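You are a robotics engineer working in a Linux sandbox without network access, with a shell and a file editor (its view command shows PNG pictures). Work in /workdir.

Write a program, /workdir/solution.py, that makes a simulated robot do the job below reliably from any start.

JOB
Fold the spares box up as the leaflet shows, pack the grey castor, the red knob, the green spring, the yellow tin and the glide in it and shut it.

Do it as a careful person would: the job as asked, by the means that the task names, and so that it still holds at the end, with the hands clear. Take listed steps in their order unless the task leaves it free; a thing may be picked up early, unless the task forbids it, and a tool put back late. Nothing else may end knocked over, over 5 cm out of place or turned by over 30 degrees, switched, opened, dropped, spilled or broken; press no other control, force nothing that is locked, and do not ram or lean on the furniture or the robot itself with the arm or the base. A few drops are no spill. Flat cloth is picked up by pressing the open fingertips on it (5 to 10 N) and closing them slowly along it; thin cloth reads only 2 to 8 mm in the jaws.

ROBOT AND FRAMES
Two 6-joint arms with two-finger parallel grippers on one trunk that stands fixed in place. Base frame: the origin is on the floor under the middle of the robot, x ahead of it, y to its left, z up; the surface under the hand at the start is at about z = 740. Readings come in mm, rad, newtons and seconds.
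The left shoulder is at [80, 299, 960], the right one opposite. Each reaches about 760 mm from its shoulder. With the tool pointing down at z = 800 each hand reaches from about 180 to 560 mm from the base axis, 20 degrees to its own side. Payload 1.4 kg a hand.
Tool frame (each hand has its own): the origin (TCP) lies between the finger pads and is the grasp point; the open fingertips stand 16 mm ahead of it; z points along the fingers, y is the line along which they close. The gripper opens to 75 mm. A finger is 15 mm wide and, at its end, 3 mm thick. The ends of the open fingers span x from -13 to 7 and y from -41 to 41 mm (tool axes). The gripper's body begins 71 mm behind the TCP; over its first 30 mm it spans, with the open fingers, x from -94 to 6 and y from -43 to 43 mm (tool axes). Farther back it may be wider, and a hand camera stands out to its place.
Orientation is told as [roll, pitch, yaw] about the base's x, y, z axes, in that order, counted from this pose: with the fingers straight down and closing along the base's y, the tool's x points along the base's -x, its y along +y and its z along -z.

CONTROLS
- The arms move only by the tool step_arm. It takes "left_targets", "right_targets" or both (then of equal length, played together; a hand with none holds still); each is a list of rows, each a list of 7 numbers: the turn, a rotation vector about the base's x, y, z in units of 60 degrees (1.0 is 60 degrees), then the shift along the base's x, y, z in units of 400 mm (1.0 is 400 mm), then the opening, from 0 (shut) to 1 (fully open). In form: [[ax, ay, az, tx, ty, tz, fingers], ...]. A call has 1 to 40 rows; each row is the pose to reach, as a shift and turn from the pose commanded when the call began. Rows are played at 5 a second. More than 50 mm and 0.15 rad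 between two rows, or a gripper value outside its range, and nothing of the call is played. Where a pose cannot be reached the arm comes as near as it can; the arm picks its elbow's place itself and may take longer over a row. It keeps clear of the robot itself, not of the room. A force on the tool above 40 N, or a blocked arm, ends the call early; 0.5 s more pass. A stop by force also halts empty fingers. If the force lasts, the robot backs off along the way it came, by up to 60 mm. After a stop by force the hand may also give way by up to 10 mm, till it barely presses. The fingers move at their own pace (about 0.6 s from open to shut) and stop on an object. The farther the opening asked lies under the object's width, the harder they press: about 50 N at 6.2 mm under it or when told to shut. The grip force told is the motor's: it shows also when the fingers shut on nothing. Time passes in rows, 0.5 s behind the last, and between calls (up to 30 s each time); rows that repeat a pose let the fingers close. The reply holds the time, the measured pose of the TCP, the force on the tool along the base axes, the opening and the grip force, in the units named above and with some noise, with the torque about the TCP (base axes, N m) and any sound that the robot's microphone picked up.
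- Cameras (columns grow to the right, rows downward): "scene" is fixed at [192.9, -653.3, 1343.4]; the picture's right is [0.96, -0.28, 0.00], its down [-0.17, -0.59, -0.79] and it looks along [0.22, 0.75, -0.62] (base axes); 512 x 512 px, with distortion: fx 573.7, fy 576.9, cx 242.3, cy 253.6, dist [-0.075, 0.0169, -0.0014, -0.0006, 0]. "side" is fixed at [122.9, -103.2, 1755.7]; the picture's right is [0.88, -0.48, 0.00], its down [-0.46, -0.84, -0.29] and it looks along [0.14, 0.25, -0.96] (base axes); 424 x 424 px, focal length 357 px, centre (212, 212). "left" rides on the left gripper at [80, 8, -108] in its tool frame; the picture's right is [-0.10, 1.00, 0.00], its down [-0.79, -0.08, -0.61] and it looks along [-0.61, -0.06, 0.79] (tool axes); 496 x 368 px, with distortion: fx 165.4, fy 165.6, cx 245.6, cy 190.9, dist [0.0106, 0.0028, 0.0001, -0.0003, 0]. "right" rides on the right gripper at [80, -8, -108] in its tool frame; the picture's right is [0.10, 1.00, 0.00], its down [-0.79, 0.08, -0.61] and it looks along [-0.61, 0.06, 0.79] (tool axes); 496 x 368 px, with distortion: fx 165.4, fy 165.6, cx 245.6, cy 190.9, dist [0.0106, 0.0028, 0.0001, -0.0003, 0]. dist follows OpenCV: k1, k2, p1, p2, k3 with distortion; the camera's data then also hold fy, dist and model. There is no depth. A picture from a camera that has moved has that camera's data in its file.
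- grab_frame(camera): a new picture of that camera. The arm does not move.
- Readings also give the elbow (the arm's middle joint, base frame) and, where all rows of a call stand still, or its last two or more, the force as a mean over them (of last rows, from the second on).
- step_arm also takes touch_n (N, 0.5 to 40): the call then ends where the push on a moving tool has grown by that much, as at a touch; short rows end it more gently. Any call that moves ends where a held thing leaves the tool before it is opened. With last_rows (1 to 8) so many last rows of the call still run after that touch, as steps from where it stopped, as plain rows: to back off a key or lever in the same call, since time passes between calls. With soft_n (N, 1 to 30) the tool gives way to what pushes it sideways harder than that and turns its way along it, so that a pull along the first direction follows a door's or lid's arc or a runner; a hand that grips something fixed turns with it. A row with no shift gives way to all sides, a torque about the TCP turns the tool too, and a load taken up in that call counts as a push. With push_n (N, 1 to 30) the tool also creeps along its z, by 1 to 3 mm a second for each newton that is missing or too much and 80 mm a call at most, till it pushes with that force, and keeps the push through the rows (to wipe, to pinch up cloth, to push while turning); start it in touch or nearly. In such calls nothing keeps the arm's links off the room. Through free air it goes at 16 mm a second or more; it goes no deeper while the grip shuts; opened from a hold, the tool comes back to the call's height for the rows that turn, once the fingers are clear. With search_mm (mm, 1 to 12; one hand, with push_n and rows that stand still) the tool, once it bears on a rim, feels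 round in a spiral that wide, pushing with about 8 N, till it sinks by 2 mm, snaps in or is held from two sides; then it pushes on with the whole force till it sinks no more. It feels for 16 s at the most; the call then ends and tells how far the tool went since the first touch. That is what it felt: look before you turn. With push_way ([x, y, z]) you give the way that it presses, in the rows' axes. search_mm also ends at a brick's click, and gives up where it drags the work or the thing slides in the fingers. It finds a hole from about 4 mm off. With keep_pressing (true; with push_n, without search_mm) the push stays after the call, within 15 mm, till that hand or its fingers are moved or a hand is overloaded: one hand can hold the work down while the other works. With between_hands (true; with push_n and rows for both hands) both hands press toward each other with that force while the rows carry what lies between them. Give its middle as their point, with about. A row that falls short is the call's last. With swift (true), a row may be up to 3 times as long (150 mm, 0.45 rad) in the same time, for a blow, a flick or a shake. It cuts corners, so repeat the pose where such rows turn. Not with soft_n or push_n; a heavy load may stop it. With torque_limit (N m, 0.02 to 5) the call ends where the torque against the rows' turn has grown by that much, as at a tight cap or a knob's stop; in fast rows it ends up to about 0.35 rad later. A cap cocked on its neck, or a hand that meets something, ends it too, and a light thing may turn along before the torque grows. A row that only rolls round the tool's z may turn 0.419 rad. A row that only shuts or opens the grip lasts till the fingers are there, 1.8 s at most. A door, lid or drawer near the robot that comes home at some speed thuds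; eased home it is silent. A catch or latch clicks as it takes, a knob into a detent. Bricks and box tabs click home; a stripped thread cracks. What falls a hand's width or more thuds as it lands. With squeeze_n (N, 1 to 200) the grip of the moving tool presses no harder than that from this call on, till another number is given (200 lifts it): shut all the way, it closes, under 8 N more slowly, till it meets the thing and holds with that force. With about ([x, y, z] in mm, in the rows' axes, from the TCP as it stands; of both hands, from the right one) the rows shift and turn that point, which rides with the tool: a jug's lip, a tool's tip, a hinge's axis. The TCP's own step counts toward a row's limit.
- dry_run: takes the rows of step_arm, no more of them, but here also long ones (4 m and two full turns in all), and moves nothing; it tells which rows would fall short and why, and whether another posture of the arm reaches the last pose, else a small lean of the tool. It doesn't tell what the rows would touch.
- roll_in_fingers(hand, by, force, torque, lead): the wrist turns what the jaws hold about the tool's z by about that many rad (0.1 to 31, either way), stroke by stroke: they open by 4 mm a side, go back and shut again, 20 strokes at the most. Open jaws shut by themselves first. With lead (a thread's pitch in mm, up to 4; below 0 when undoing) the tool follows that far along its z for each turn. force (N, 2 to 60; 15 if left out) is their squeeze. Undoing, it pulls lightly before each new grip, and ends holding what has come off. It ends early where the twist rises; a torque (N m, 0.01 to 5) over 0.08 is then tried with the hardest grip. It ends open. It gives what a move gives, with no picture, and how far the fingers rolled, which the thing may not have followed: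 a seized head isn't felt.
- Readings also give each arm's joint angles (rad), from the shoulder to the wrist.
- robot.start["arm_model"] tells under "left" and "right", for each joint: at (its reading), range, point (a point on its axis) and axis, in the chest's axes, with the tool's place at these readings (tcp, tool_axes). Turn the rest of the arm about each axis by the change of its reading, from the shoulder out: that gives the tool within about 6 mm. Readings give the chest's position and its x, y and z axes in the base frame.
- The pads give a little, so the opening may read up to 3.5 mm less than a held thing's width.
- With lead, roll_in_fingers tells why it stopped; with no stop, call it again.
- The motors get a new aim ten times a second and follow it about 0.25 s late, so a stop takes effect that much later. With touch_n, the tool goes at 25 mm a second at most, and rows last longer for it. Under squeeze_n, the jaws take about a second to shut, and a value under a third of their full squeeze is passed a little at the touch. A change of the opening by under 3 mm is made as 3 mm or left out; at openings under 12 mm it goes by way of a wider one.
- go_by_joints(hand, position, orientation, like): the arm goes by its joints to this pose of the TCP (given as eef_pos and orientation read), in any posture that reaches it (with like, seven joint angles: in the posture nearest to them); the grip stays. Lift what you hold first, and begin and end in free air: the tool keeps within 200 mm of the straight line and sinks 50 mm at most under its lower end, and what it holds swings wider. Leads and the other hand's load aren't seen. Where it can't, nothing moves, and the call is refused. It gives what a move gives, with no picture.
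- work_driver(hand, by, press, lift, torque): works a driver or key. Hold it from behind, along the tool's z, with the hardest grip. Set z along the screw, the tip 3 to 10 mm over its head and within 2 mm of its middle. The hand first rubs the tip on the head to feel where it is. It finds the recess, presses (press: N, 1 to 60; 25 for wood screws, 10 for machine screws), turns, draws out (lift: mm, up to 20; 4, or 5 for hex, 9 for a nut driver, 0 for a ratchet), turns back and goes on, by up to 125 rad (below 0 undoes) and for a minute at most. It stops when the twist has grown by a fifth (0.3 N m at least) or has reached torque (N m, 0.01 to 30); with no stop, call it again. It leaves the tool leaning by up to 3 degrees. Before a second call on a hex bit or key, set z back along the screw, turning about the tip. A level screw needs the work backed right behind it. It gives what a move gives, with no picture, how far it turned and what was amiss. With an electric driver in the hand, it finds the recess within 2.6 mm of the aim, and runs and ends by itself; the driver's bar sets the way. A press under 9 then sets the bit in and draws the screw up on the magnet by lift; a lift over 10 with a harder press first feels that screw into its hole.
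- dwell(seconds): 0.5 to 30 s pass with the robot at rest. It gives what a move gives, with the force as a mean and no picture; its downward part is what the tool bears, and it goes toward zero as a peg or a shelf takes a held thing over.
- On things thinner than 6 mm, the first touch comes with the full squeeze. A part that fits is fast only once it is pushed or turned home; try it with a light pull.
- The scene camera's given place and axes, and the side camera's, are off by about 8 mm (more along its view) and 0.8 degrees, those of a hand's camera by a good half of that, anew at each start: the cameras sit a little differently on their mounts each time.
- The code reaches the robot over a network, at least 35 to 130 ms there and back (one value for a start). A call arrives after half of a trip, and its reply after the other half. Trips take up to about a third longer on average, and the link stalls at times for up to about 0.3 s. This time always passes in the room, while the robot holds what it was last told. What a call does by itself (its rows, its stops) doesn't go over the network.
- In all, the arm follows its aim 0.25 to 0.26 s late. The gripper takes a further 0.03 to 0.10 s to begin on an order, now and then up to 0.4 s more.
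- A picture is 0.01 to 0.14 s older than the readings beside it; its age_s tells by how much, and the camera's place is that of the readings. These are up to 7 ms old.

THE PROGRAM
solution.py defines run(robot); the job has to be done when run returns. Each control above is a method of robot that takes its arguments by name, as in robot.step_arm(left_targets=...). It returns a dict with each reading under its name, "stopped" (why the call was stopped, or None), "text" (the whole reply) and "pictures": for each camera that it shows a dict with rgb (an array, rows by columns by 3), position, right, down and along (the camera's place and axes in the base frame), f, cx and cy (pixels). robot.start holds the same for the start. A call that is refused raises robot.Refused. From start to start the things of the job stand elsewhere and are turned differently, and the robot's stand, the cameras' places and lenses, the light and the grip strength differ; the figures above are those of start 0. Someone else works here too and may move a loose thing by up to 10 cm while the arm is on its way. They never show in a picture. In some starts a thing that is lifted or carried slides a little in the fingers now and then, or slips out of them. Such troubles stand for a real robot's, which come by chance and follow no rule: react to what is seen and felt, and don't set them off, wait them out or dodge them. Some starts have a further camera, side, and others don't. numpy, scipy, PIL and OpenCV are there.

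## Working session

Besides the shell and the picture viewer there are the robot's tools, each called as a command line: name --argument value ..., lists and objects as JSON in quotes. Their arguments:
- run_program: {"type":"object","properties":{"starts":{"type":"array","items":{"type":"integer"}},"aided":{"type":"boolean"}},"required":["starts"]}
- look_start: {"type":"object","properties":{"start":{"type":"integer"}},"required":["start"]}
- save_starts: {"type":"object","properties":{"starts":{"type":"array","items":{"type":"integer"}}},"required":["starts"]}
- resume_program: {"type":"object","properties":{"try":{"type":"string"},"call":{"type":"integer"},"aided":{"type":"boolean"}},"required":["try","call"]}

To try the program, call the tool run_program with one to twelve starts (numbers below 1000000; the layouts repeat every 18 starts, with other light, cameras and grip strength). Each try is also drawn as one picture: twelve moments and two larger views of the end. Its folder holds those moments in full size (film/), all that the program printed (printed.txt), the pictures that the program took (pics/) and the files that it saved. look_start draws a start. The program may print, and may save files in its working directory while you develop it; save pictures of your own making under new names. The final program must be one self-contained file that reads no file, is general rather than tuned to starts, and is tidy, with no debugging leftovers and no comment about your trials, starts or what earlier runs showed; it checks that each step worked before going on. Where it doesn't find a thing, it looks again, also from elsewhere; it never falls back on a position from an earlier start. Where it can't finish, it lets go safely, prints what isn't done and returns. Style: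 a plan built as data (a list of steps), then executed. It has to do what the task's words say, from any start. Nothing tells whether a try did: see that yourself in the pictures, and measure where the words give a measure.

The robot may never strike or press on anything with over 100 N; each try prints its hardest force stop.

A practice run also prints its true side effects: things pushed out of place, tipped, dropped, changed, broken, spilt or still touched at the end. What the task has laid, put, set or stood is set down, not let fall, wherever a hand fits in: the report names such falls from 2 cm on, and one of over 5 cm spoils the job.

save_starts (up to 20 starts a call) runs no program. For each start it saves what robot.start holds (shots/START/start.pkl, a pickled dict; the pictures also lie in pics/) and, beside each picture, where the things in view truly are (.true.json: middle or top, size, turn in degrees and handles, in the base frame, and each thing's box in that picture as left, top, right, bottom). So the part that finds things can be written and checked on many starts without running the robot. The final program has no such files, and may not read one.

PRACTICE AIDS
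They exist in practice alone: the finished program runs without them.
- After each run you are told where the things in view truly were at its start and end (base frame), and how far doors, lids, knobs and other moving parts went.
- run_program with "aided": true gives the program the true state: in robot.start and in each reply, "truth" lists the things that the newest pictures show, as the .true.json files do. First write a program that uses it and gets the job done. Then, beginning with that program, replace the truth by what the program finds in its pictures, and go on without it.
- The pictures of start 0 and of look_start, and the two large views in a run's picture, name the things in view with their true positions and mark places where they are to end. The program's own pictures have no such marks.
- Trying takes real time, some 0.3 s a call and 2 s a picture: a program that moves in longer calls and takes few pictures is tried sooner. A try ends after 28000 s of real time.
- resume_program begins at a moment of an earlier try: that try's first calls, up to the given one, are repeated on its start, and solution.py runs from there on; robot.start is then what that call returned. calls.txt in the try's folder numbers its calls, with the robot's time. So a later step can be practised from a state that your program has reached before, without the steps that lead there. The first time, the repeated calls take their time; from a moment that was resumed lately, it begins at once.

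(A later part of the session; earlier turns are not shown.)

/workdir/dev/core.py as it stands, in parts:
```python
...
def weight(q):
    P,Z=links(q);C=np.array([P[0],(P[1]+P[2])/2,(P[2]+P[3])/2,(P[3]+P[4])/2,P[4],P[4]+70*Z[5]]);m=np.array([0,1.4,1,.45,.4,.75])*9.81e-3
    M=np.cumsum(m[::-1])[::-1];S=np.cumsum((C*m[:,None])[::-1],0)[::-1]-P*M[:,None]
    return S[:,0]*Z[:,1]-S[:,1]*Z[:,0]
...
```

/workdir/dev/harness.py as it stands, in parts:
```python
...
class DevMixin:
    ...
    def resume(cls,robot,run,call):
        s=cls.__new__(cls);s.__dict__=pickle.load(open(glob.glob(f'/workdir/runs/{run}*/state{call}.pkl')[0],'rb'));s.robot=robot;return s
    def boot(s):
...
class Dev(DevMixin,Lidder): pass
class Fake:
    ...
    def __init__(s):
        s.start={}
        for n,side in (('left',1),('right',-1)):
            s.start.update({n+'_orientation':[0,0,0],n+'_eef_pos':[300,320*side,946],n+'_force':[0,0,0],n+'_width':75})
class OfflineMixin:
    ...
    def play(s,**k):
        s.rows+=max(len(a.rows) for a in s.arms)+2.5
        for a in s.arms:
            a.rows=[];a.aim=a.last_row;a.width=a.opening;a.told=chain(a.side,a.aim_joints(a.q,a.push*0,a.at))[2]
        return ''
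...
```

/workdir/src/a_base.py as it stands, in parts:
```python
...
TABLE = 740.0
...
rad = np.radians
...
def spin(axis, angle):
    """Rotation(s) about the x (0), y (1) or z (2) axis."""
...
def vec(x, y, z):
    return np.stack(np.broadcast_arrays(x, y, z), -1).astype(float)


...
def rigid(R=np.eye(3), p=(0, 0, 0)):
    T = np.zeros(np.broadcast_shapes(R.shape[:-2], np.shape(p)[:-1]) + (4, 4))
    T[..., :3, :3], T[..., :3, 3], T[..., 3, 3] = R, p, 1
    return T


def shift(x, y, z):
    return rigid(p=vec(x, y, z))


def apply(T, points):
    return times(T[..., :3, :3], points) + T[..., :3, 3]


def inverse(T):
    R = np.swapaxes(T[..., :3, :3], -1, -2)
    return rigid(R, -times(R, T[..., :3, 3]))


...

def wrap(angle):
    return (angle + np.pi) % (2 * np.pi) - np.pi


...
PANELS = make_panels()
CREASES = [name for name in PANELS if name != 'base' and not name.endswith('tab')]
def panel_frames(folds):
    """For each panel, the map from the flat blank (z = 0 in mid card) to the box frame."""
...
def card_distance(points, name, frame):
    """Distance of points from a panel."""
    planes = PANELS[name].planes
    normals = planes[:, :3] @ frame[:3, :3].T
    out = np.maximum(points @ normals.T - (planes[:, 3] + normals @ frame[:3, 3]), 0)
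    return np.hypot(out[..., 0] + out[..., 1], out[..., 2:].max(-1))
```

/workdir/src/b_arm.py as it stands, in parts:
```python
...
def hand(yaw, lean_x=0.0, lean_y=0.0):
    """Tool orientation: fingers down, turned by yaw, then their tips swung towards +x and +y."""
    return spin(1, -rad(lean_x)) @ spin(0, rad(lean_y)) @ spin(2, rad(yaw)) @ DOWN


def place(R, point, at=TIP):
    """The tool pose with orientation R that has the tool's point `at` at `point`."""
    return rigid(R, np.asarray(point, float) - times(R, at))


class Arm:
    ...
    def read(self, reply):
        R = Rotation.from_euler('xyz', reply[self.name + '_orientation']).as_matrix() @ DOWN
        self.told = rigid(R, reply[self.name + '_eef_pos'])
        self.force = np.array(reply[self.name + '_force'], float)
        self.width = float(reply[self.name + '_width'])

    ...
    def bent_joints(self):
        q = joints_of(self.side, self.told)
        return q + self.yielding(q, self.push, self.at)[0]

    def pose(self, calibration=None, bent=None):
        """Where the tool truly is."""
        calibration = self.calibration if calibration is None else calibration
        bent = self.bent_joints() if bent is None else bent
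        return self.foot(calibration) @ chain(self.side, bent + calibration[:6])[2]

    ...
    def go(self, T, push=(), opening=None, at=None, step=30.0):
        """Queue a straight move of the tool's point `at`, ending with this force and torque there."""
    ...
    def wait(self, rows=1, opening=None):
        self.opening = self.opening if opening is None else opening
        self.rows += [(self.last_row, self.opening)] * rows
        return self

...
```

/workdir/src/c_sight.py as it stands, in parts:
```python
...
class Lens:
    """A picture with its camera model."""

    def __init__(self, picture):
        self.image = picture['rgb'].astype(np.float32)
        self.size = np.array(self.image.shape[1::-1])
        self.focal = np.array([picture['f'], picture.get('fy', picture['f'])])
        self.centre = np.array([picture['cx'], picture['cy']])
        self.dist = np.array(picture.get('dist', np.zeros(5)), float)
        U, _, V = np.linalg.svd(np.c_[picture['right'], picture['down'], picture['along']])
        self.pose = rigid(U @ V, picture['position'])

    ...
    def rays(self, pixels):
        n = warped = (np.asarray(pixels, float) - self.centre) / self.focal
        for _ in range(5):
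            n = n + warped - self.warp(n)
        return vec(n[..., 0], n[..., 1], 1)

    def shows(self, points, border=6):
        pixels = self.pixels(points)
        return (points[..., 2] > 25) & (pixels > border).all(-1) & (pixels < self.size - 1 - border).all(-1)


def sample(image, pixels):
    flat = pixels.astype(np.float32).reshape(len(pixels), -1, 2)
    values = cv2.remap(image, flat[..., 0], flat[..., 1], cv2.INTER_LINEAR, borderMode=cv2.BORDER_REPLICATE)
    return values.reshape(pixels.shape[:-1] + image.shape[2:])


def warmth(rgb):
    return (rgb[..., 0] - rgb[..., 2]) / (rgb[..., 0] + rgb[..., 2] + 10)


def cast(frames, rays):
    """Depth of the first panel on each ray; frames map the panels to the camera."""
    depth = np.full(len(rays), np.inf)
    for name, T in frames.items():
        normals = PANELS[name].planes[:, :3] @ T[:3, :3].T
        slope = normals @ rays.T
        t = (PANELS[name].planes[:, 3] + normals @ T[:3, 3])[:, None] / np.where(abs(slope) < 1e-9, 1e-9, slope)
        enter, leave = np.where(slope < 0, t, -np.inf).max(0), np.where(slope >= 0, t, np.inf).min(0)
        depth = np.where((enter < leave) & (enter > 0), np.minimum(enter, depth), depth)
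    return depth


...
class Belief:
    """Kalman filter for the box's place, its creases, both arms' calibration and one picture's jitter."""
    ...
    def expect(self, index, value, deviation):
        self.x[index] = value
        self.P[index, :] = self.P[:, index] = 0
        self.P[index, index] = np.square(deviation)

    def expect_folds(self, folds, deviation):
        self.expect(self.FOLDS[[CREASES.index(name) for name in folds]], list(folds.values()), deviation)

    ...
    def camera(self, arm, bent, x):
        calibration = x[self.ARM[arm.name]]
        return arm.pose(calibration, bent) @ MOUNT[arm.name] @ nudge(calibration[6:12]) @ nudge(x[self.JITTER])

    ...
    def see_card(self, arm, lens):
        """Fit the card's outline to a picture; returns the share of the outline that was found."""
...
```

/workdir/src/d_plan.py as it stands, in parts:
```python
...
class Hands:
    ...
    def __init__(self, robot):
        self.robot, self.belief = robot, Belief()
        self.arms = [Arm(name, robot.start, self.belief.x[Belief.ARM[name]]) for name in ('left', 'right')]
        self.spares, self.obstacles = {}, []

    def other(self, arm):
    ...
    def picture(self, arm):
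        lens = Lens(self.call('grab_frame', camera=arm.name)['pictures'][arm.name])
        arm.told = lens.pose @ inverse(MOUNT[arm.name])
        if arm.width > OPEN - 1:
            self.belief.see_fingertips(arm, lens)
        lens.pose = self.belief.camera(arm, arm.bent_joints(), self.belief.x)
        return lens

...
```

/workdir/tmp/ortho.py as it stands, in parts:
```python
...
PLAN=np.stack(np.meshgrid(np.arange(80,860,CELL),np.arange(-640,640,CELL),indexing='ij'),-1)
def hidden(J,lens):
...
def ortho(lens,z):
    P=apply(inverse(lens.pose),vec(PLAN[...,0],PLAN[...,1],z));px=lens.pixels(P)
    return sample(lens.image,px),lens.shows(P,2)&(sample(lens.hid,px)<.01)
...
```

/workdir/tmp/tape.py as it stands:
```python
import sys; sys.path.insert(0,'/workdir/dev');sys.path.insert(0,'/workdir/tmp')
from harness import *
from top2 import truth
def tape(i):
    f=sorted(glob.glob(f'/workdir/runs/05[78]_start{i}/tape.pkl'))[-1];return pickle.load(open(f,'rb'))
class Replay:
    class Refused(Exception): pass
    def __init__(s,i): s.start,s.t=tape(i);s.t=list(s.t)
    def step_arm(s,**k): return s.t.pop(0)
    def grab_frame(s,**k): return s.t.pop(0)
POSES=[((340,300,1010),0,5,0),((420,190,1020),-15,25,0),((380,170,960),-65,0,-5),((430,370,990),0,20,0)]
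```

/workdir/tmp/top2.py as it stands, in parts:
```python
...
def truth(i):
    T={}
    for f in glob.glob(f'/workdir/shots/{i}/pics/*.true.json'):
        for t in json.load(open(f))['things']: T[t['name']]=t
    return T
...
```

View /workdir/tmp/a.png

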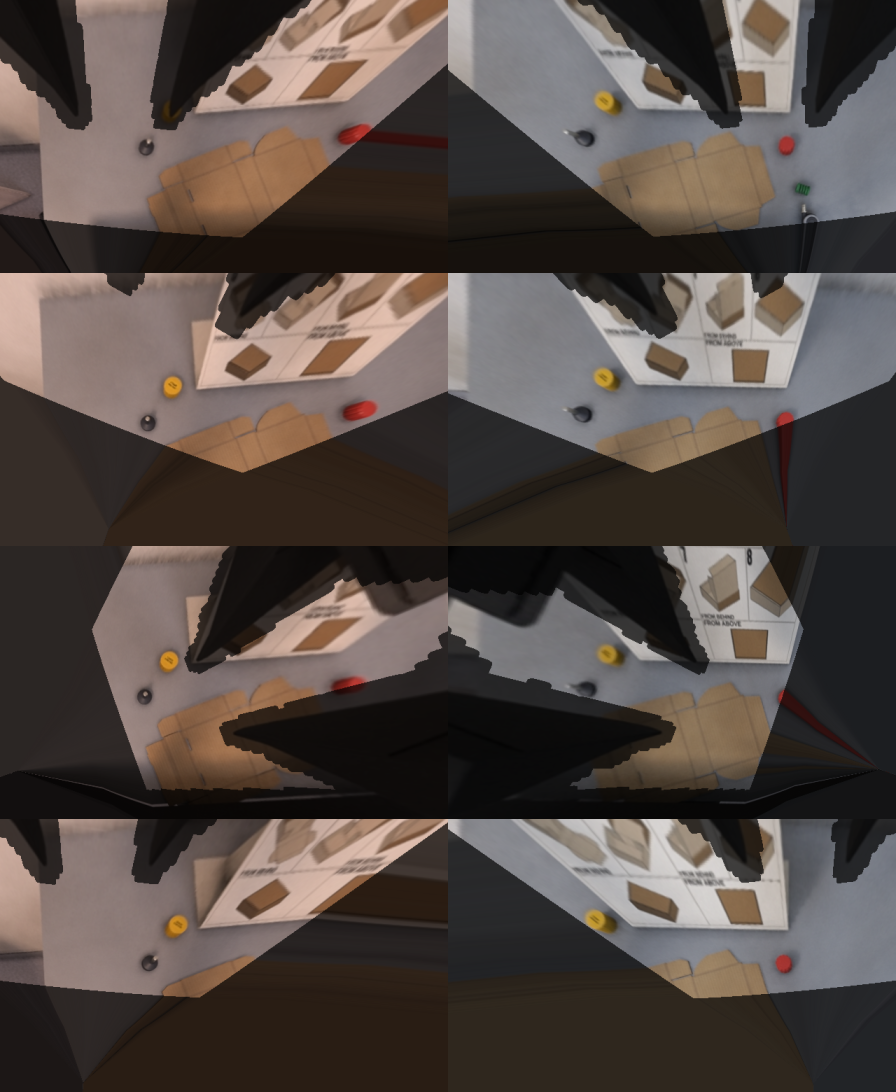

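```bash
cd /workdir/tmp; cat > col.py <<'E'
from ortho import *
np.set_printoptions(precision=2,suppress=True,linewidth=200)
for i in range(18):
    J=Dev(Replay(i));out={'left':[],'right':[]};T=truth(i);b=T['spares box'];B=rigid(spin(2,rad(b['yaw'])),[*b['centre'][:2],740])
    loc=apply(inverse(B),vec(PLAN[...,0],PLAN[...,1],741));d=np.min([card_distance(loc,n,f) for n,f in panel_frames({}).items()],0)
    inner=cv2.erode((d<1).astype('u1'),np.ones((31,31)))>0;ring=(d>35)&(d<110)&(PLAN[...,0]<520)&(PLAN[...,0]>270)
    for p,yaw,lx,ly in POSES:
        for a in J.arms: a.go(place(hand(yaw*a.side,lx,ly*a.side),np.array(p)*[1,a.side,1]),step=45).wait(2)
        J.play()
        for a in J.arms:
            L=J.picture(a);L.hid=hidden(J,L);rgb,ok=ortho(L,741)
            if p!=POSES[0][0] and p!=POSES[2][0]: continue
            g=L.image[290:360,200:300].mean((0,1));t=np.median(rgb[ring&ok],0);c=np.median(rgb[inner&ok],0)
            out[a.name].append([g[1],warmth(g*5),t[1],warmth(t),t[1]*2/(t[0]+t[2]),c[1],warmth(c),warmth(c/t*120)])
    if i%1==0: print(i,*['%3.0f %5.2f |%3.0f %5.2f %.2f|%3.0f %.2f %.2f  '%tuple(v) for v in (out['left'][0],out['left'][1],out['right'][0])])
E
python3 col.py 2>&1 | grep -v Warn
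```

```text
0  52  0.03 |134  0.00 0.96|131 0.23 0.23    42  0.06 |109 -0.01 0.96|117 0.24 0.24    45  0.14 |132  0.07 0.93|123 0.31 0.24  
1  68  0.02 |149 -0.01 0.99|143 0.21 0.22    61  0.04 |148 -0.01 1.00|139 0.22 0.22    55 -0.01 |148 -0.04 1.00|142 0.19 0.22  
2  44 -0.04 |117 -0.06 0.97|107 0.17 0.23    34 -0.02 |120 -0.04 0.97| 99 0.18 0.22    54  0.02 |152 -0.01 0.97|137 0.20 0.21  
3  49  0.05 |125  0.01 0.98|116 0.25 0.23    42  0.06 |120  0.02 0.98|113 0.25 0.23    50  0.06 |136  0.02 0.97|125 0.25 0.23  
4  66  0.02 |168 -0.01 0.97|152 0.21 0.22    53  0.04 |158 -0.01 0.96|137 0.22 0.22    57 -0.06 |145 -0.07 0.93|140 0.14 0.20  
5  53 -0.09 |128 -0.10 1.00|117 0.14 0.24    47 -0.07 |118 -0.09 0.99|117 0.14 0.23    53 -0.01 |160 -0.04 1.00|152 0.20 0.23  
6  57  0.07 |131  0.04 0.98|118 0.27 0.23    46  0.09 |125  0.05 0.98|112 0.28 0.23    44  0.04 |124  0.01 1.00|114 0.24 0.23  
7  57 -0.00 |141 -0.01 0.99|131 0.20 0.21    58  0.02 |157  0.00 1.00|146 0.20 0.20    43  0.02 |134 -0.01 0.98|123 0.22 0.23  
8  60  0.05 |151  0.01 1.03|140 0.24 0.22    55  0.07 |154  0.02 1.03|140 0.25 0.23    52  0.05 |138  0.02 0.98|134 0.24 0.22  
9  41  0.01 |103 -0.02 0.99|102 0.24 0.26    35  0.02 |115 -0.02 0.99|113 0.24 0.26    50  0.02 |136 -0.03 0.98|131 0.23 0.25  
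10  64  0.07 |143  0.06 1.00|138 0.25 0.20    50  0.09 |135  0.03 1.00|124 0.26 0.23    58  0.08 |168  0.02 0.99|163 0.26 0.23  
11  53  0.02 |143 -0.00 0.98|127 0.23 0.23    52  0.04 |128 -0.00 0.97|128 0.23 0.23    49  0.03 |137 -0.01 0.99|116 0.24 0.25  
12  65  0.06 |141  0.02 1.00|133 0.25 0.23    47  0.08 |137  0.02 1.00|121 0.26 0.24    51  0.03 |136 -0.00 1.00|129 0.23 0.23  
13  71 -0.02 |178 -0.04 0.98|154 0.17 0.21    66 -0.00 |174 -0.04 0.98|154 0.18 0.22    56  0.00 |154 -0.02 0.96|144 0.17 0.19  
14  49  0.12 |116  0.07 0.94|107 0.32 0.25    43  0.15 |116  0.08 0.94| 87 0.30 0.22    46 -0.01 |119 -0.03 0.97|118 0.22 0.25  
15  60  0.02 |128 -0.01 0.97|128 0.23 0.24    51  0.03 |153  0.04 0.97|129 0.24 0.20    52  0.04 |153  0.02 0.97|130 0.23 0.21  
16  47 -0.02 |110 -0.05 0.97|116 0.19 0.24    36 -0.02 |110 -0.04 0.97|103 0.21 0.25    46  0.02 |122 -0.01 0.97|123 0.22 0.23  
17  62  0.06 |157  0.02 0.96|143 0.24 0.22    58  0.08 |175  0.01 0.96|147 0.25 0.23    48  0.05 |152  0.01 0.96|140 0.23 0.22  
```

```bash
cd /workdir; python3 - <<'E'
import re
p='src/c_sight.py';s=open(p).read()
s=s.replace('''    def __init__(self, picture):
        self.image = picture['rgb'].astype(np.float32)
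''','''    def __init__(self, picture, gains=1.0):
        self.image = (picture['rgb'] * gains).astype(np.float32)
''')
s=s.replace('''def sample(image, pixels):''','''def white_balance(picture):
    """Gains that take out a hand camera's colour cast, judged by the gripper's grey body."""
    grey = picture['rgb'][290:360, 200:300].mean((0, 1))
    return np.array([1.035, 1.02, 0.965]) * grey.mean() / grey


def sample(image, pixels):''')
s=s.replace('''def cast(frames, rays):
    """Depth of the first panel on each ray; frames map the panels to the camera."""
    depth = np.full(len(rays), np.inf)
    for name, T in frames.items():
        normals = PANELS[name].planes[:, :3] @ T[:3, :3].T
        slope = normals @ rays.T
        t = (PANELS[name].planes[:, 3] + normals @ T[:3, 3])[:, None] / np.where(abs(slope) < 1e-9, 1e-9, slope)
        enter, leave = np.where(slope < 0, t, -np.inf).max(0), np.where(slope >= 0, t, np.inf).min(0)
        depth = np.where((enter < leave) & (enter > 0), np.minimum(enter, depth), depth)
    return depth
''','''def hit(planes, rays):
    """Depth at which rays from the origin enter a convex solid."""
    slope = planes[:, :3] @ rays.T
    t = planes[:, 3:] / np.where(abs(slope) < 1e-9, 1e-9, slope)
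    enter, leave = np.where(slope < 0, t, -np.inf).max(0), np.where(slope >= 0, t, np.inf).min(0)
    return np.where((enter < leave) & (enter > 0), enter, np.inf)


def cast(frames, rays):
    """Depth of the first panel on each ray; frames map the panels to the camera."""
    return np.min([hit(moved(PANELS[name].planes, T), rays) for name, T in frames.items()], 0)
''')
open(p,'w').write(s)
p='src/a_base.py';s=open(p).read()
s=s.replace('''def wrap(angle):''','''def flat_pose(x, y, yaw):
    return rigid(spin(2, yaw), vec(x, y, TABLE))


def moved(planes, T):
    """The planes (outward normal, offset) of a convex solid after a rigid motion."""
    normals = planes[:, :3] @ T[:3, :3].T
    return np.c_[normals, planes[:, 3] + normals @ T[:3, 3]]


def wrap(angle):''')
s=s.replace('''    planes = PANELS[name].planes
    normals = planes[:, :3] @ frame[:3, :3].T
    out = np.maximum(points @ normals.T - (planes[:, 3] + normals @ frame[:3, 3]), 0)
''','''    planes = moved(PANELS[name].planes, frame)
    out = np.maximum(points @ planes[:, :3].T - planes[:, 3], 0)
''')
open(p,'w').write(s)
p='src/d_plan.py';s=open(p).read()
s=s.replace('''        self.spares, self.obstacles = {}, []
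''','''        self.gains = {arm: white_balance(robot.start['pictures'][arm.name]) for arm in self.arms}
        self.spares, self.obstacles = {}, []
''')
s=s.replace("['pictures'][arm.name])\n        arm.told","['pictures'][arm.name], self.gains[arm])\n        arm.told")
open(p,'w').write(s)
p='dev/harness.py';s=open(p).read()
s=s.replace("        s.start={}\n","        s.start={'pictures':{n:{'rgb':np.ones((368,496,3))} for n in ('left','right')}}\n")
s=s.replace("s.robot=robot;return s","s.robot=robot;s.__dict__.setdefault('gains',{a:1.0 for a in s.arms});return s")
open(p,'w').write(s)
E
cat > src/e_find.py <<'E'
from d_plan import *
# ---------------------------------------------------------------- finding things on the table

CELL = 2.0
PLAN_VIEW = np.stack(np.meshgrid(np.arange(80, 860, CELL), np.arange(-640, 640, CELL), indexing='ij'), -1)
PATTERN = np.stack(np.meshgrid(*[np.arange(-380, 381, 2 * CELL)] * 2, indexing='ij'), -1)


def plan_view(lens, height):
    """The picture as it falls on a level plane this high over the table, and where that plane is seen."""
    points = apply(inverse(lens.pose), vec(PLAN_VIEW[..., 0], PLAN_VIEW[..., 1], TABLE + height))
    pixels = lens.pixels(points)
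    return sample(lens.image, pixels), lens.shows(points, 2) & (sample(lens.hidden, pixels) < 0.01)


def best_match(pairs, turns):
    """Where, and how turned, patterns gather most from their plan views of evidence: share and (x, y, turn)."""
    best, middle = (-np.inf, None), (len(PATTERN) // 2,) * 2
    pairs = [(np.float32(evidence[::2, ::2]), np.float32(pattern)) for evidence, pattern in pairs]
    for angle in turns:
        M = cv2.getRotationMatrix2D(middle, np.degrees(angle), 1)
        score = sum(cv2.filter2D(evidence, -1, cv2.warpAffine(pattern, M, pattern.shape), borderType=cv2.BORDER_CONSTANT)
                    for evidence, pattern in pairs) / sum(abs(pattern).sum() for _, pattern in pairs)
        if score.max() > best[0]:
            best = score.max(), np.r_[PLAN_VIEW[::2, ::2].reshape(-1, 2)[score.argmax()], angle]
    return best


def card_evidence(lens):
    rgb, seen = plan_view(lens, 2)
    return np.clip((0.12 - abs(warmth(rgb) - 0.25)) / 0.04, -1, 1) * seen


def card_pattern(eye, folds):
    """The card (1) and the table round it (-1) on the plan view from a point in the box frame."""
    card = np.zeros(PATTERN.shape[:2], np.uint8)
    for name, frame in panel_frames(folds).items():
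        corners = apply(frame, vec(*PANELS[name].corners.T, 0))
        cast_down = eye + (corners - eye) * eye[2] / np.maximum(eye[2] - corners[:, 2:], 20)
        cv2.fillConvexPoly(card, np.int32((cast_down[:, 1::-1] - PATTERN[0, 0]) / CELL * 4), 1, shift=3)
    return 2.0 * card - cv2.dilate(card, np.ones((17, 17)))


def find_leaflet(lenses):
    """The pose of the middle of the leaflet's foot, or None."""
    total, count = 0, 0
    for lens in lenses:
        rgb, seen = plan_view(lens, 0)
        light = rgb[..., 2] + rgb[..., 0]
        ahead = cv2.erode(np.where(seen, light, 999), np.ones((13, 1)), anchor=(0, 12))
        step = np.roll(light, -2, 0) / (cv2.dilate(ahead, np.ones((1, 1))) + 1)
        total, count = total + seen * np.clip((step - 1.25) / 0.1, -1, 1), count + seen
    return total / np.maximum(count, 1)
E
cat > tmp/sv.py <<'E'
from tape import *
import ortho as O
from e_find import *
def load(i,fit=True):
    J=Dev(Replay(i));V=[]
    def note(a,L): L.hidden=O.hidden(J,L);L.arm=a;L.bent=a.bent_joints();V.append(L)
    for a in J.arms:
        L=Lens(J.robot.start['pictures'][a.name],J.gains[a]);L.pose=J.belief.camera(a,a.bent_joints(),J.belief.x);note(a,L)
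    for p,yaw,lx,ly in POSES:
        for a in J.arms: a.go(place(hand(yaw*a.side,lx,ly*a.side),np.array(p)*[1,a.side,1]),step=45).wait(2)
        J.play()
        for a in J.arms: note(a,J.picture(a))
    t=time.time()
    ev=sum(card_evidence(L) for L in V[:6]);ev=np.clip(ev,-1,1)
    sc,pl=best_match([(ev,card_pattern(np.array([0,0,1e4]),{}))],rad(np.arange(-180,180,4)))
    b=truth(i)['spares box'];tr=np.array([*b['centre'][:2],b['yaw']])
    J.belief.expect([0,1,2],pl,[15,15,.06]);J.belief.expect_folds({k:0 for k in CREASES},.3);sh=[]
    t1=time.time()
    for L in V:
        L.arm.bent_joints=lambda L=L:L.bent
        sh.append(J.belief.see_card(L.arm,L));del L.arm.bent_joints
    for L in V: L.pose=J.belief.camera(L.arm,L.bent,J.belief.x*(np.arange(len(J.belief.x))<Belief.JITTER[0]))
    k=np.array([1,1,57.296])
    print(i,'%.2f'%sc,pl*k-tr,J.belief.x[:3]*k-tr,(np.array(sh)*100).astype(int),'%.1f %.1f'%(t1-t,time.time()-t1))
    J.robot=None
    return J,V
if __name__=='__main__':
    for i in range(18): pickle.dump(load(i),open(f'/workdir/tmp/sv{i}.pkl','wb'))
E
cd tmp; python3 sv.py
```

```text
0 0.85 [-5.  9. -0.] [-3.2 -1.5 -0.2] [ 98  87 100  97 100  99  85  73  99  95] 0.7 1.5
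1 0.77 [-11.   5.  -1.] [ 4.5  1.4 -0.5] [90 88 99 97 94 98 83 80 99 98] 0.8 1.6
2 0.72 [-33. -12.  -3.] [ 5.7  0.4 -0.2] [ 97  43 100  96 100 100  83  80  97 100] 0.8 1.5
3 0.86 [-23.  -6.   1.] [5.6 1.9 0.3] [ 82  90  96  98 100  99  86  87 100  98] 0.8 1.6
4 0.79 [-12.   2.  -2.] [4.6 2.3 0.6] [ 91  95  99  97 100 100  87  87 100  97] 0.8 1.6
5 0.83 [-7.  7. -0.] [ 5.6 -0.9 -0.6] [75 80 98 95 98 99 86 86 96 97] 0.8 1.6
6 0.85 [ 1.  7. -2.] [1.1 4.1 0.7] [ 72  83  79  93 100  98  73  90 100  97] 0.8 1.7
7 0.89 [-1. 10. -1.] [ 1.3 -3.9 -0.1] [ 80  85 100  96  99  98  77  81 100  98] 0.7 1.6
8 0.82 [  0. -12.   2.] [-3.5  4.7  0.3] [ 79  83  91  96 100  98  70  80  98  99] 0.7 1.6
9 0.90 [ 2.  8. -4.] [-3.7  0.2  0.2] [ 87  89 100  97  99  98  79  88  98  98] 0.8 1.6
10 0.86 [ 9. 14. -0.] [ 0.5 -2.8 -0. ] [ 72  74  94  99 100 100  78  83 100  99] 0.8 1.5
11 0.89 [ 0. 11.  1.] [-3.6  1.4 -0.8] [ 88  76  93 100 100  99  89  77 100  98] 0.7 1.5
12 0.95 [-2. -7. -1.] [-1.4  1.6  0.3] [ 80  83  90  94 100  98  85  78 100  98] 0.7 1.6
13 0.80 [ -3. -17.   8.] [-0.8  5.8 -0. ] [ 78  90  90  97  93  98  76  74  96 100] 0.7 1.6
14 0.76 [20. -5. -2.] [-0.9 -1.1 -0.1] [ 92  81  99  97  98 100  78  62 100  93] 0.8 1.5
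15 0.87 [ 26. -10.  -1.] [-16.4   1.    0.1] [ 82  89  95  92 100  97  83  72 100 100] 0.7 1.5
16 0.91 [-2.  3. -1.] [ 5.6  0.5 -0.2] [ 79 100  93  95  99 100  70  80 100 100] 0.7 1.7
17 0.84 [-12.  -4.  -1.] [-1.3  1.2  0.1] [74 93 97 96 99 98 83 88 98 98] 0.9 1.7
```

```bash
cd /workdir/tmp; cat > fuse.py <<'E'
from sv import *
ims=[]
for i in (3,5,14,6,2,15):
    J,V=pickle.load(open(f'sv{i}.pkl','rb'));tot=0;cnt=0
    for L in V:
        rgb,ok=plan_view(L,0);d=np.linalg.norm(vec(PLAN_VIEW[...,0],PLAN_VIEW[...,1],740)-L.pose[:3,3],axis=-1);w=ok*(300/d)**4
        tot=tot+rgb*w[...,None];cnt=cnt+w
    ims.append((tot/(cnt[...,None]+1e-9))[::-1,::-1,::-1].clip(0,255).astype('u1'))
cv2.imwrite('a.png',np.vstack([np.hstack(ims[k:k+2]) for k in range(0,6,2)]))
E
python3 fuse.py
```

```text
(no output)
```

View /workdir/tmp/a.png

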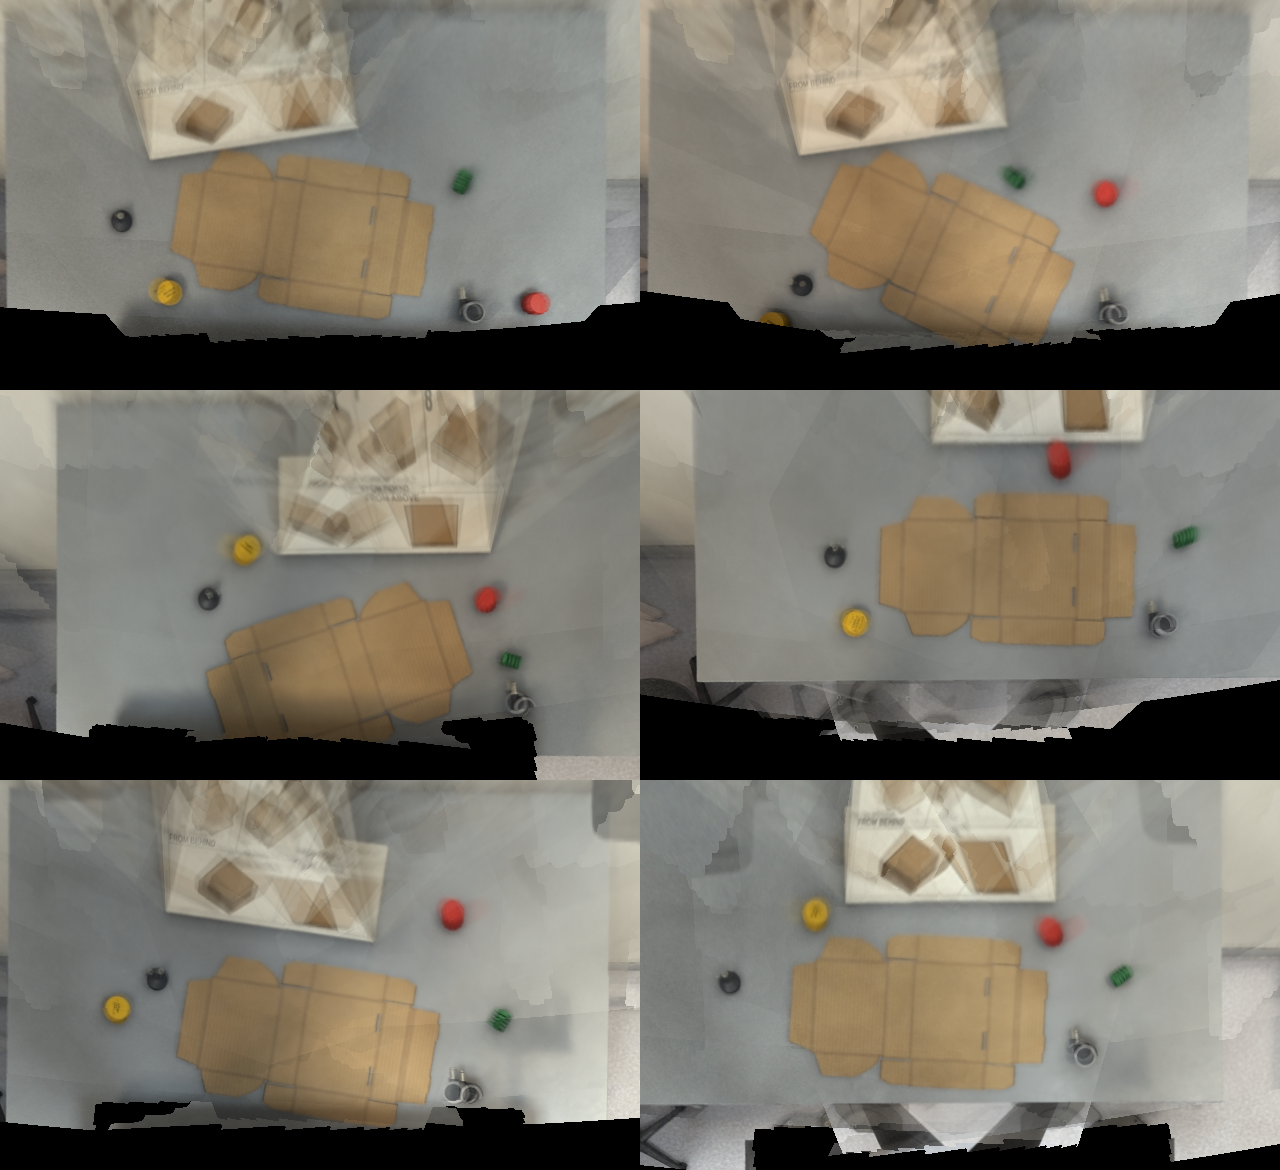

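```bash
cd /workdir/tmp; cat > crop.py <<'E'
from sv import *
rows=[]
g=np.stack(np.meshgrid(*[np.arange(-60,60,.75)]*2,indexing='ij'),-1)
for name,z in (('grey castor',770),('grey castor',770),('glide',750),('green spring',755)):
  ims=[]
  for i in ((0,1,3,4,6,8,11) if len(rows)!=1 else (12,13,14,15,16,17,7)):
    J,V=pickle.load(open(f'sv{i}.pkl','rb'));c=np.array(truth(i)[name]['centre']);best=None
    for L in V:
        P=apply(inverse(L.pose),vec(g[...,0]+c[0],g[...,1]+c[1],z));px=L.pixels(P);ok=L.shows(P,0)&(sample(L.hidden,px)<.1)
        s=ok[30:-30,30:-30].mean()**4/np.linalg.norm(c-L.pose[:3,3])
        if best is None or s>best[0]: best=s,sample(L.image,px)
    ims.append(best[1][::-1,::-1,::-1].clip(0,255).astype('u1'))
  rows.append(np.hstack(ims))
cv2.imwrite('a.png',np.vstack(rows))
E
python3 crop.py
```

```text
(no output)
```

View /workdir/tmp/a.png

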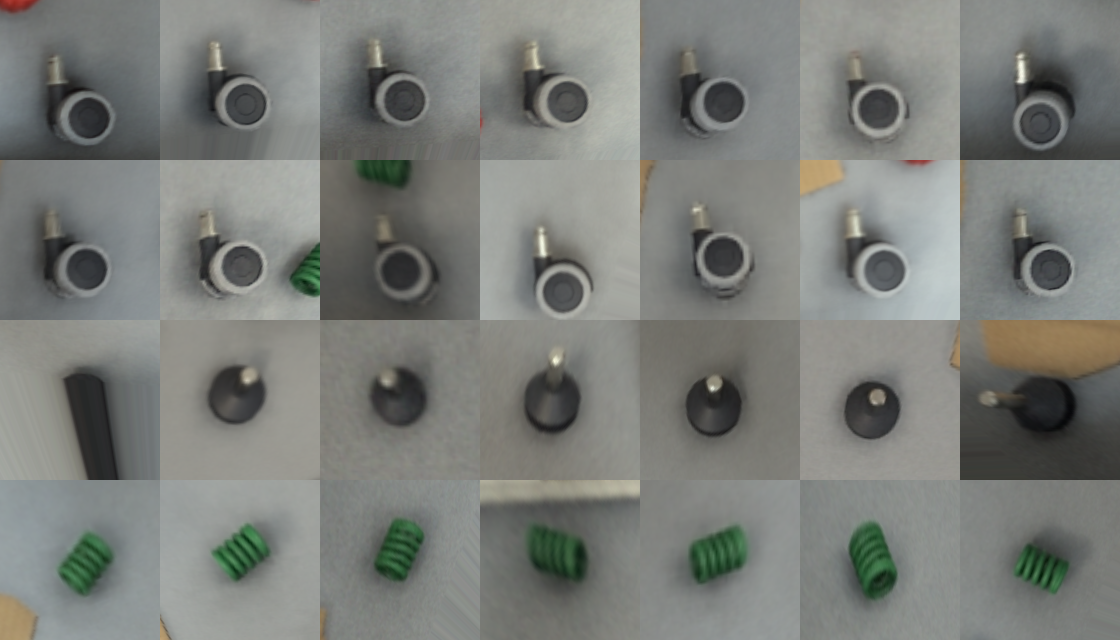

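```bash
cd /workdir; cat > src/e_find.py <<'E'
from d_plan import *
# ---------------------------------------------------------------- finding things on the table

CELL = 2.0
TABLE_TOP = np.stack(np.meshgrid(np.arange(80, 860, CELL), np.arange(-640, 640, CELL), indexing='ij'), -1)
TABLE_GREY, CARD_BROWN = (1, 1, 1), (1.2, 0.98, 0.74)
LEAFLET_HALF, LEAFLET_LEAN = 210, rad(30)
LEAFLET = np.array([[-np.cos(LEAFLET_LEAN), 0, np.sin(LEAFLET_LEAN), 0], [1, 0, 0, 200], [0, 0, 1, 270],
                    [0, 1, 0, LEAFLET_HALF], [0, -1, 0, LEAFLET_HALF]])


def square(half, cell):
    return np.stack(np.meshgrid(*[np.arange(-(half // cell), half // cell + 1) * cell] * 2, indexing='ij'), -1)


def plan_view(lens, places, height):
    """The picture as it falls on these places of a level plane over the table, and how well each is seen."""
    points = apply(inverse(lens.pose), vec(places[..., 0], places[..., 1], TABLE + height))
    pixels = lens.pixels(points)
    seen = lens.shows(points, 2) & (sample(lens.hidden, pixels) < 0.01)
    return sample(lens.image, pixels), seen * (300 / np.linalg.norm(points, axis=-1)) ** 6


def overview(lenses, height):
    """The table from above, put together from several pictures, and where it was seen."""
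    views = [plan_view(lens, TABLE_TOP, height) for lens in lenses]
    total = sum(weight for _, weight in views)
    return np.float32(sum(rgb * weight[..., None] for rgb, weight in views) / (total[..., None] + 1e-12)), total > 0


def paint(canvas, cell, points, eye, height, colour):
    """Fill the outline of a convex body as it falls, seen from `eye`, on a plan view centred on the origin."""
    fallen = eye + (points - eye) * (eye[2] - height) / np.maximum(eye[2] - points[:, 2:], 20)
    cv2.fillConvexPoly(canvas, cv2.convexHull(np.int32(8 * (fallen[:, 1::-1] / cell + len(canvas) // 2))), colour, shift=3)


def best_match(pairs, turns):
    """Where, and how turned, patterns gather most from their views of the table: the share and (x, y, turn)."""
    best = -np.inf, None
    for angle in turns:
        score = 0
        for evidence, pattern in pairs:
            M = cv2.getRotationMatrix2D((len(pattern) // 2,) * 2, np.degrees(angle), 1)
            score += cv2.filter2D(np.float32(evidence[::2, ::2]), -1, cv2.warpAffine(pattern, M, pattern.shape),
                                  borderType=cv2.BORDER_CONSTANT) / abs(pattern).sum() / len(pairs)
        if score.max() > best[0]:
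            best = score.max(), np.r_[TABLE_TOP[::2, ::2].reshape(-1, 2)[score.argmax()], angle]
    return best


def card_evidence(rgb, seen):
    return np.clip((0.12 - abs(warmth(rgb) - 0.25)) / 0.04, -1, 1) * (seen > 0)


def card_pattern(eye, folds):
    """The card (1) and the table round it (-1), seen from a point in the box frame."""
    card = np.zeros((191, 191), np.float32)
    for name, frame in panel_frames(folds).items():
        paint(card, 2 * CELL, apply(frame, vec(*PANELS[name].corners.T, 0)), eye, 2, 1)
    return 2 * card - cv2.dilate(card, np.ones((15, 15)))


def find_leaflet(lenses):
    """The pose of the middle of the leaflet's foot, a bright edge of known length, or None."""
    rgb, seen = overview(lenses, 0)
    light = cv2.blur(rgb[..., 1] + rgb[..., 2] / 2, (3, 3))
    step = np.roll(light, -2, 0) / (np.roll(light, 2, 0) + 1)
    evidence = np.clip((step - 1.15) / 0.2, 0, 1) * np.roll(seen & (warmth(rgb) < 0.14), 3, 0)
    x, y = np.moveaxis(abs(square(LEAFLET_HALF + 60, 2 * CELL)), -1, 0)
    share, found = best_match([(evidence, np.float32((x < 1) * np.where(y < LEAFLET_HALF, 1, -1)))], rad(np.arange(-40, 41)))
    return flat_pose(*found) if share > 0.4 else None


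def rings(*sizes):
    """Points of level circles, each given by its radius and height."""
    angles = rad(np.arange(0, 360, 18))
    return np.vstack([vec(r * np.cos(angles), r * np.sin(angles), z) for r, z in sizes])


def rod(radius, start, stop, y, z):
    return rings((radius, start), (radius, stop))[:, ::-1] + [0, y, z]


def tones(rgb):
    """Brightness and two hues, on scales where shade only adds a constant."""
    r, g, b = np.moveaxis(np.log(rgb + 0.06), -1, 0)
    return np.float32(np.stack([(r + g + b) / 3, 1.5 * (r - g), g - b], -1))


@dataclass
class Spare:
    """A part to be packed: its coloured convex pieces, painted in this order, and where it lies."""
    pieces: list
    balls: list               # (x, y, radius) of upright cylinders that hold it
    grip_height: float
    width: float
    period: float = 0.0       # the turn in degrees after which it looks the same; 0 if it is round
    pose: np.ndarray = None

    def __post_init__(self):
        self.balls = np.array(self.balls, float)
        self.top = max(points[:, 2].max() for points, _ in self.pieces)

    def distance(self, points):
        local = apply(inverse(self.pose), points)
        beside = (np.linalg.norm(local[..., None, :2] - self.balls[:, :2], axis=-1) - self.balls[:, 2]).min(-1)
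        return np.hypot(np.maximum(beside, 0), np.maximum(local[..., 2] - self.top, 0))

    def match(self, lens, near, reach, floor=0.0, cell=1.25):
        """How well, and at which pose, the part fits a picture within `reach` of a place."""
        places = near + square(reach + 55, cell)
        rgb, seen = plan_view(lens, places, floor + 20)
        if not seen.any():
            return 0.0, None
        ground = np.median(rgb[seen > 0], 0)
        view = tones(np.where(seen[..., None] > 0, rgb, ground) / ground[1])
        eye, best = lens.pose[:3, 3] - [*near, TABLE + floor], (0.0, None)
        for yaw in rad(np.arange(0, self.period, 10) if self.period else [0]):
            canvas = np.zeros(square(55, cell).shape[:2] + (3,), np.float32)
            for points, colour in self.pieces:
                paint(canvas, cell, points @ spin(2, yaw).T, eye, 20, colour)
            body = canvas[..., 0] > 0
            canvas[~body] = CARD_BROWN if floor else TABLE_GREY
            mask = cv2.dilate(np.uint8(body), cv2.getStructuringElement(cv2.MORPH_ELLIPSE, (int(16 / cell) | 1,) * 2))
            score = cv2.matchTemplate(view, cv2.blur(tones(canvas), (3, 3)), cv2.TM_CCOEFF_NORMED, mask=mask)
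            score[~(abs(score) <= 1)] = 0
            if score.max() > best[0]:
                i, j = np.array(np.unravel_index(score.argmax(), score.shape)) + len(canvas) // 2
                best = score.max(), shift(0, 0, floor) @ flat_pose(*places[i, j], yaw)
        return best


def make_spares():
    dark, metal = (0.36, 0.36, 0.38), (1.15, 1.1, 0.95)
    return {'grey castor': Spare([(rings((21, 0), (21, 40)), (0.6, 0.6, 0.6)), (rod(7.5, -10, 26, 18, 20), dark),
                                  (rod(5.5, 26, 46, 18, 20), metal), (rings((20.5, 40)), (1.15, 1.15, 1.15)),
                                  (rings((14.5, 40)), (0.5, 0.5, 0.53))],
                                 [(0, 2, 24), (22, 18, 9), (39, 18, 8)], 18, 46, 360),
            'red knob': Spare([(rings((21.5, 0), (21.5, 32)), (1.4, 0.38, 0.33))], [(0, 0, 22)], 16, 43),
            'green spring': Spare([(rod(13.5, -18, 18, 0, 13.5), (0.3, 0.66, 0.34))], [(-7, 0, 16), (7, 0, 16)], 13, 27, 180),
            'yellow tin': Spare([(rings((23.5, 0), (23.5, 22)), (1.45, 1.1, 0.3))], [(0, 0, 24)], 12, 47),
            'glide': Spare([(rings((21, 0), (21, 6), (8, 17)), dark), (rings((5, 18), (5, 40)), metal)], [(0, 0, 21)], 30, 10)}


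def blobs(lenses, count=14):
    """The places on the table that stand out most, in colour or darkness, from all that lies round them."""
    rgb, seen = overview(lenses, 20)
    view = tones(rgb / np.median(rgb[seen]))
    middle = cv2.blur(view, (13, 13))
    around = [np.roll(middle, np.int32(np.round(22 * vec(np.cos(a), np.sin(a), 0)[:2])), (0, 1)) for a in rad(np.arange(0, 360, 30))]
    contrast = np.percentile(np.linalg.norm(middle - around, axis=-1), 20, axis=0) * cv2.erode(np.uint8(seen), np.ones((15, 15)))
    peaks = contrast * (contrast == cv2.dilate(contrast, np.ones((21, 21))))
    return TABLE_TOP.reshape(-1, 2)[np.argsort(-peaks.ravel())[:count]]


def best_lens(lenses, near):
    return max(lenses, key=lambda lens: np.percentile(plan_view(lens, near + square(35, 7), 20)[1], 5))
E
cat > tmp/t1.py <<'E'
from sv import *
S=make_spares()
for i in range(18):
    J,V=pickle.load(open(f'sv{i}.pkl','rb'));T=truth(i);t=time.time();F=find_leaflet(V[2:]);t1=time.time()
    off=J.belief.x[:2]-T['spares box']['centre'][:2]
    B=blobs(V);t2=time.time();R={n:[] for n in S}
    for k,b in enumerate(B):
        L=best_lens(V,b)
        for n,s in S.items(): R[n].append((*s.match(L,b,16),k))
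    o=''
    for n in S:
        r=sorted(R[n],key=lambda r:-r[0]);c=T[n+' wheels' if 'castor' in n else n];e=r[0][1][:2,3]-c['centre'][:2]-off
        o+=' |%d %.2f %.2f %3.0f%3.0f'%(r[0][2],r[0][0],r[1][0],*e)
        if S[n].period: o+=' %4.0f'%((np.degrees(np.arctan2(r[0][1][1,0],r[0][1][0,0]))-T[n]['yaw']-90+S[n].period/2)%S[n].period-S[n].period/2)
    print(i,F is not None and (int(F[0,3]),int(F[1,3]),round(np.degrees(np.arctan2(F[1,0],F[0,0])))),o,'%.1f %.1f %.1f'%(t1-t,t2-t1,time.time()-t2))
E
cd tmp; python3 t1.py
```

```text
0 (592, 112, 0)  |9 0.47 0.45 428498  105 |0 0.89 0.32  -2 -3 |2 0.90 0.28  -0 -3   -3 |1 0.86 0.34   3  1 |9 0.55 0.49 440-156 0.7 0.7 6.2
1 (536, 80, 6)  |12 0.64 0.60  -9650 -175 |0 0.87 0.31  -1 -1 |2 0.87 0.41   1 -2    1 |1 0.90 0.35   1  0 |3 0.83 0.57   1 -1 0.7 0.6 6.6
2 (564, 96, -8)  |5 0.77 0.66  -1 -3  -95 |0 0.88 0.34  -3 -3 |2 0.89 0.40  -4 -3    1 |1 0.88 0.36   4  1 |4 0.86 0.61   5 -1 0.7 0.6 6.0
3 (572, 124, 9)  |4 0.81 0.57   1 -3   -5 |0 0.81 0.33   1  1 |2 0.90 0.42   1 -1    4 |1 0.90 0.35  -1  1 |3 0.85 0.55  -1  1 0.7 0.6 6.8
4 (664, -64, 2)  |7 0.83 0.62   0 -1  -15 |0 0.90 0.30   0 -1 |2 0.86 0.41   0 -0   -2 |1 0.90 0.33  -1  0 |5 0.80 0.57  -0  2 0.7 0.6 7.3Traceback (most recent call last):
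  File "/workdir/tmp/t1.py", line 12, in <module>
    r=sorted(R[n],key=lambda r:-r[0]);c=T[n+' wheels' if 'castor' in n else n];e=r[0][1][:2,3]-c['centre'][:2]-off
                                        ~^^^^^^^^^^^^^^^^^^^^^^^^^^^^^^^^^^^^^
KeyError: 'grey castor wheels'
```

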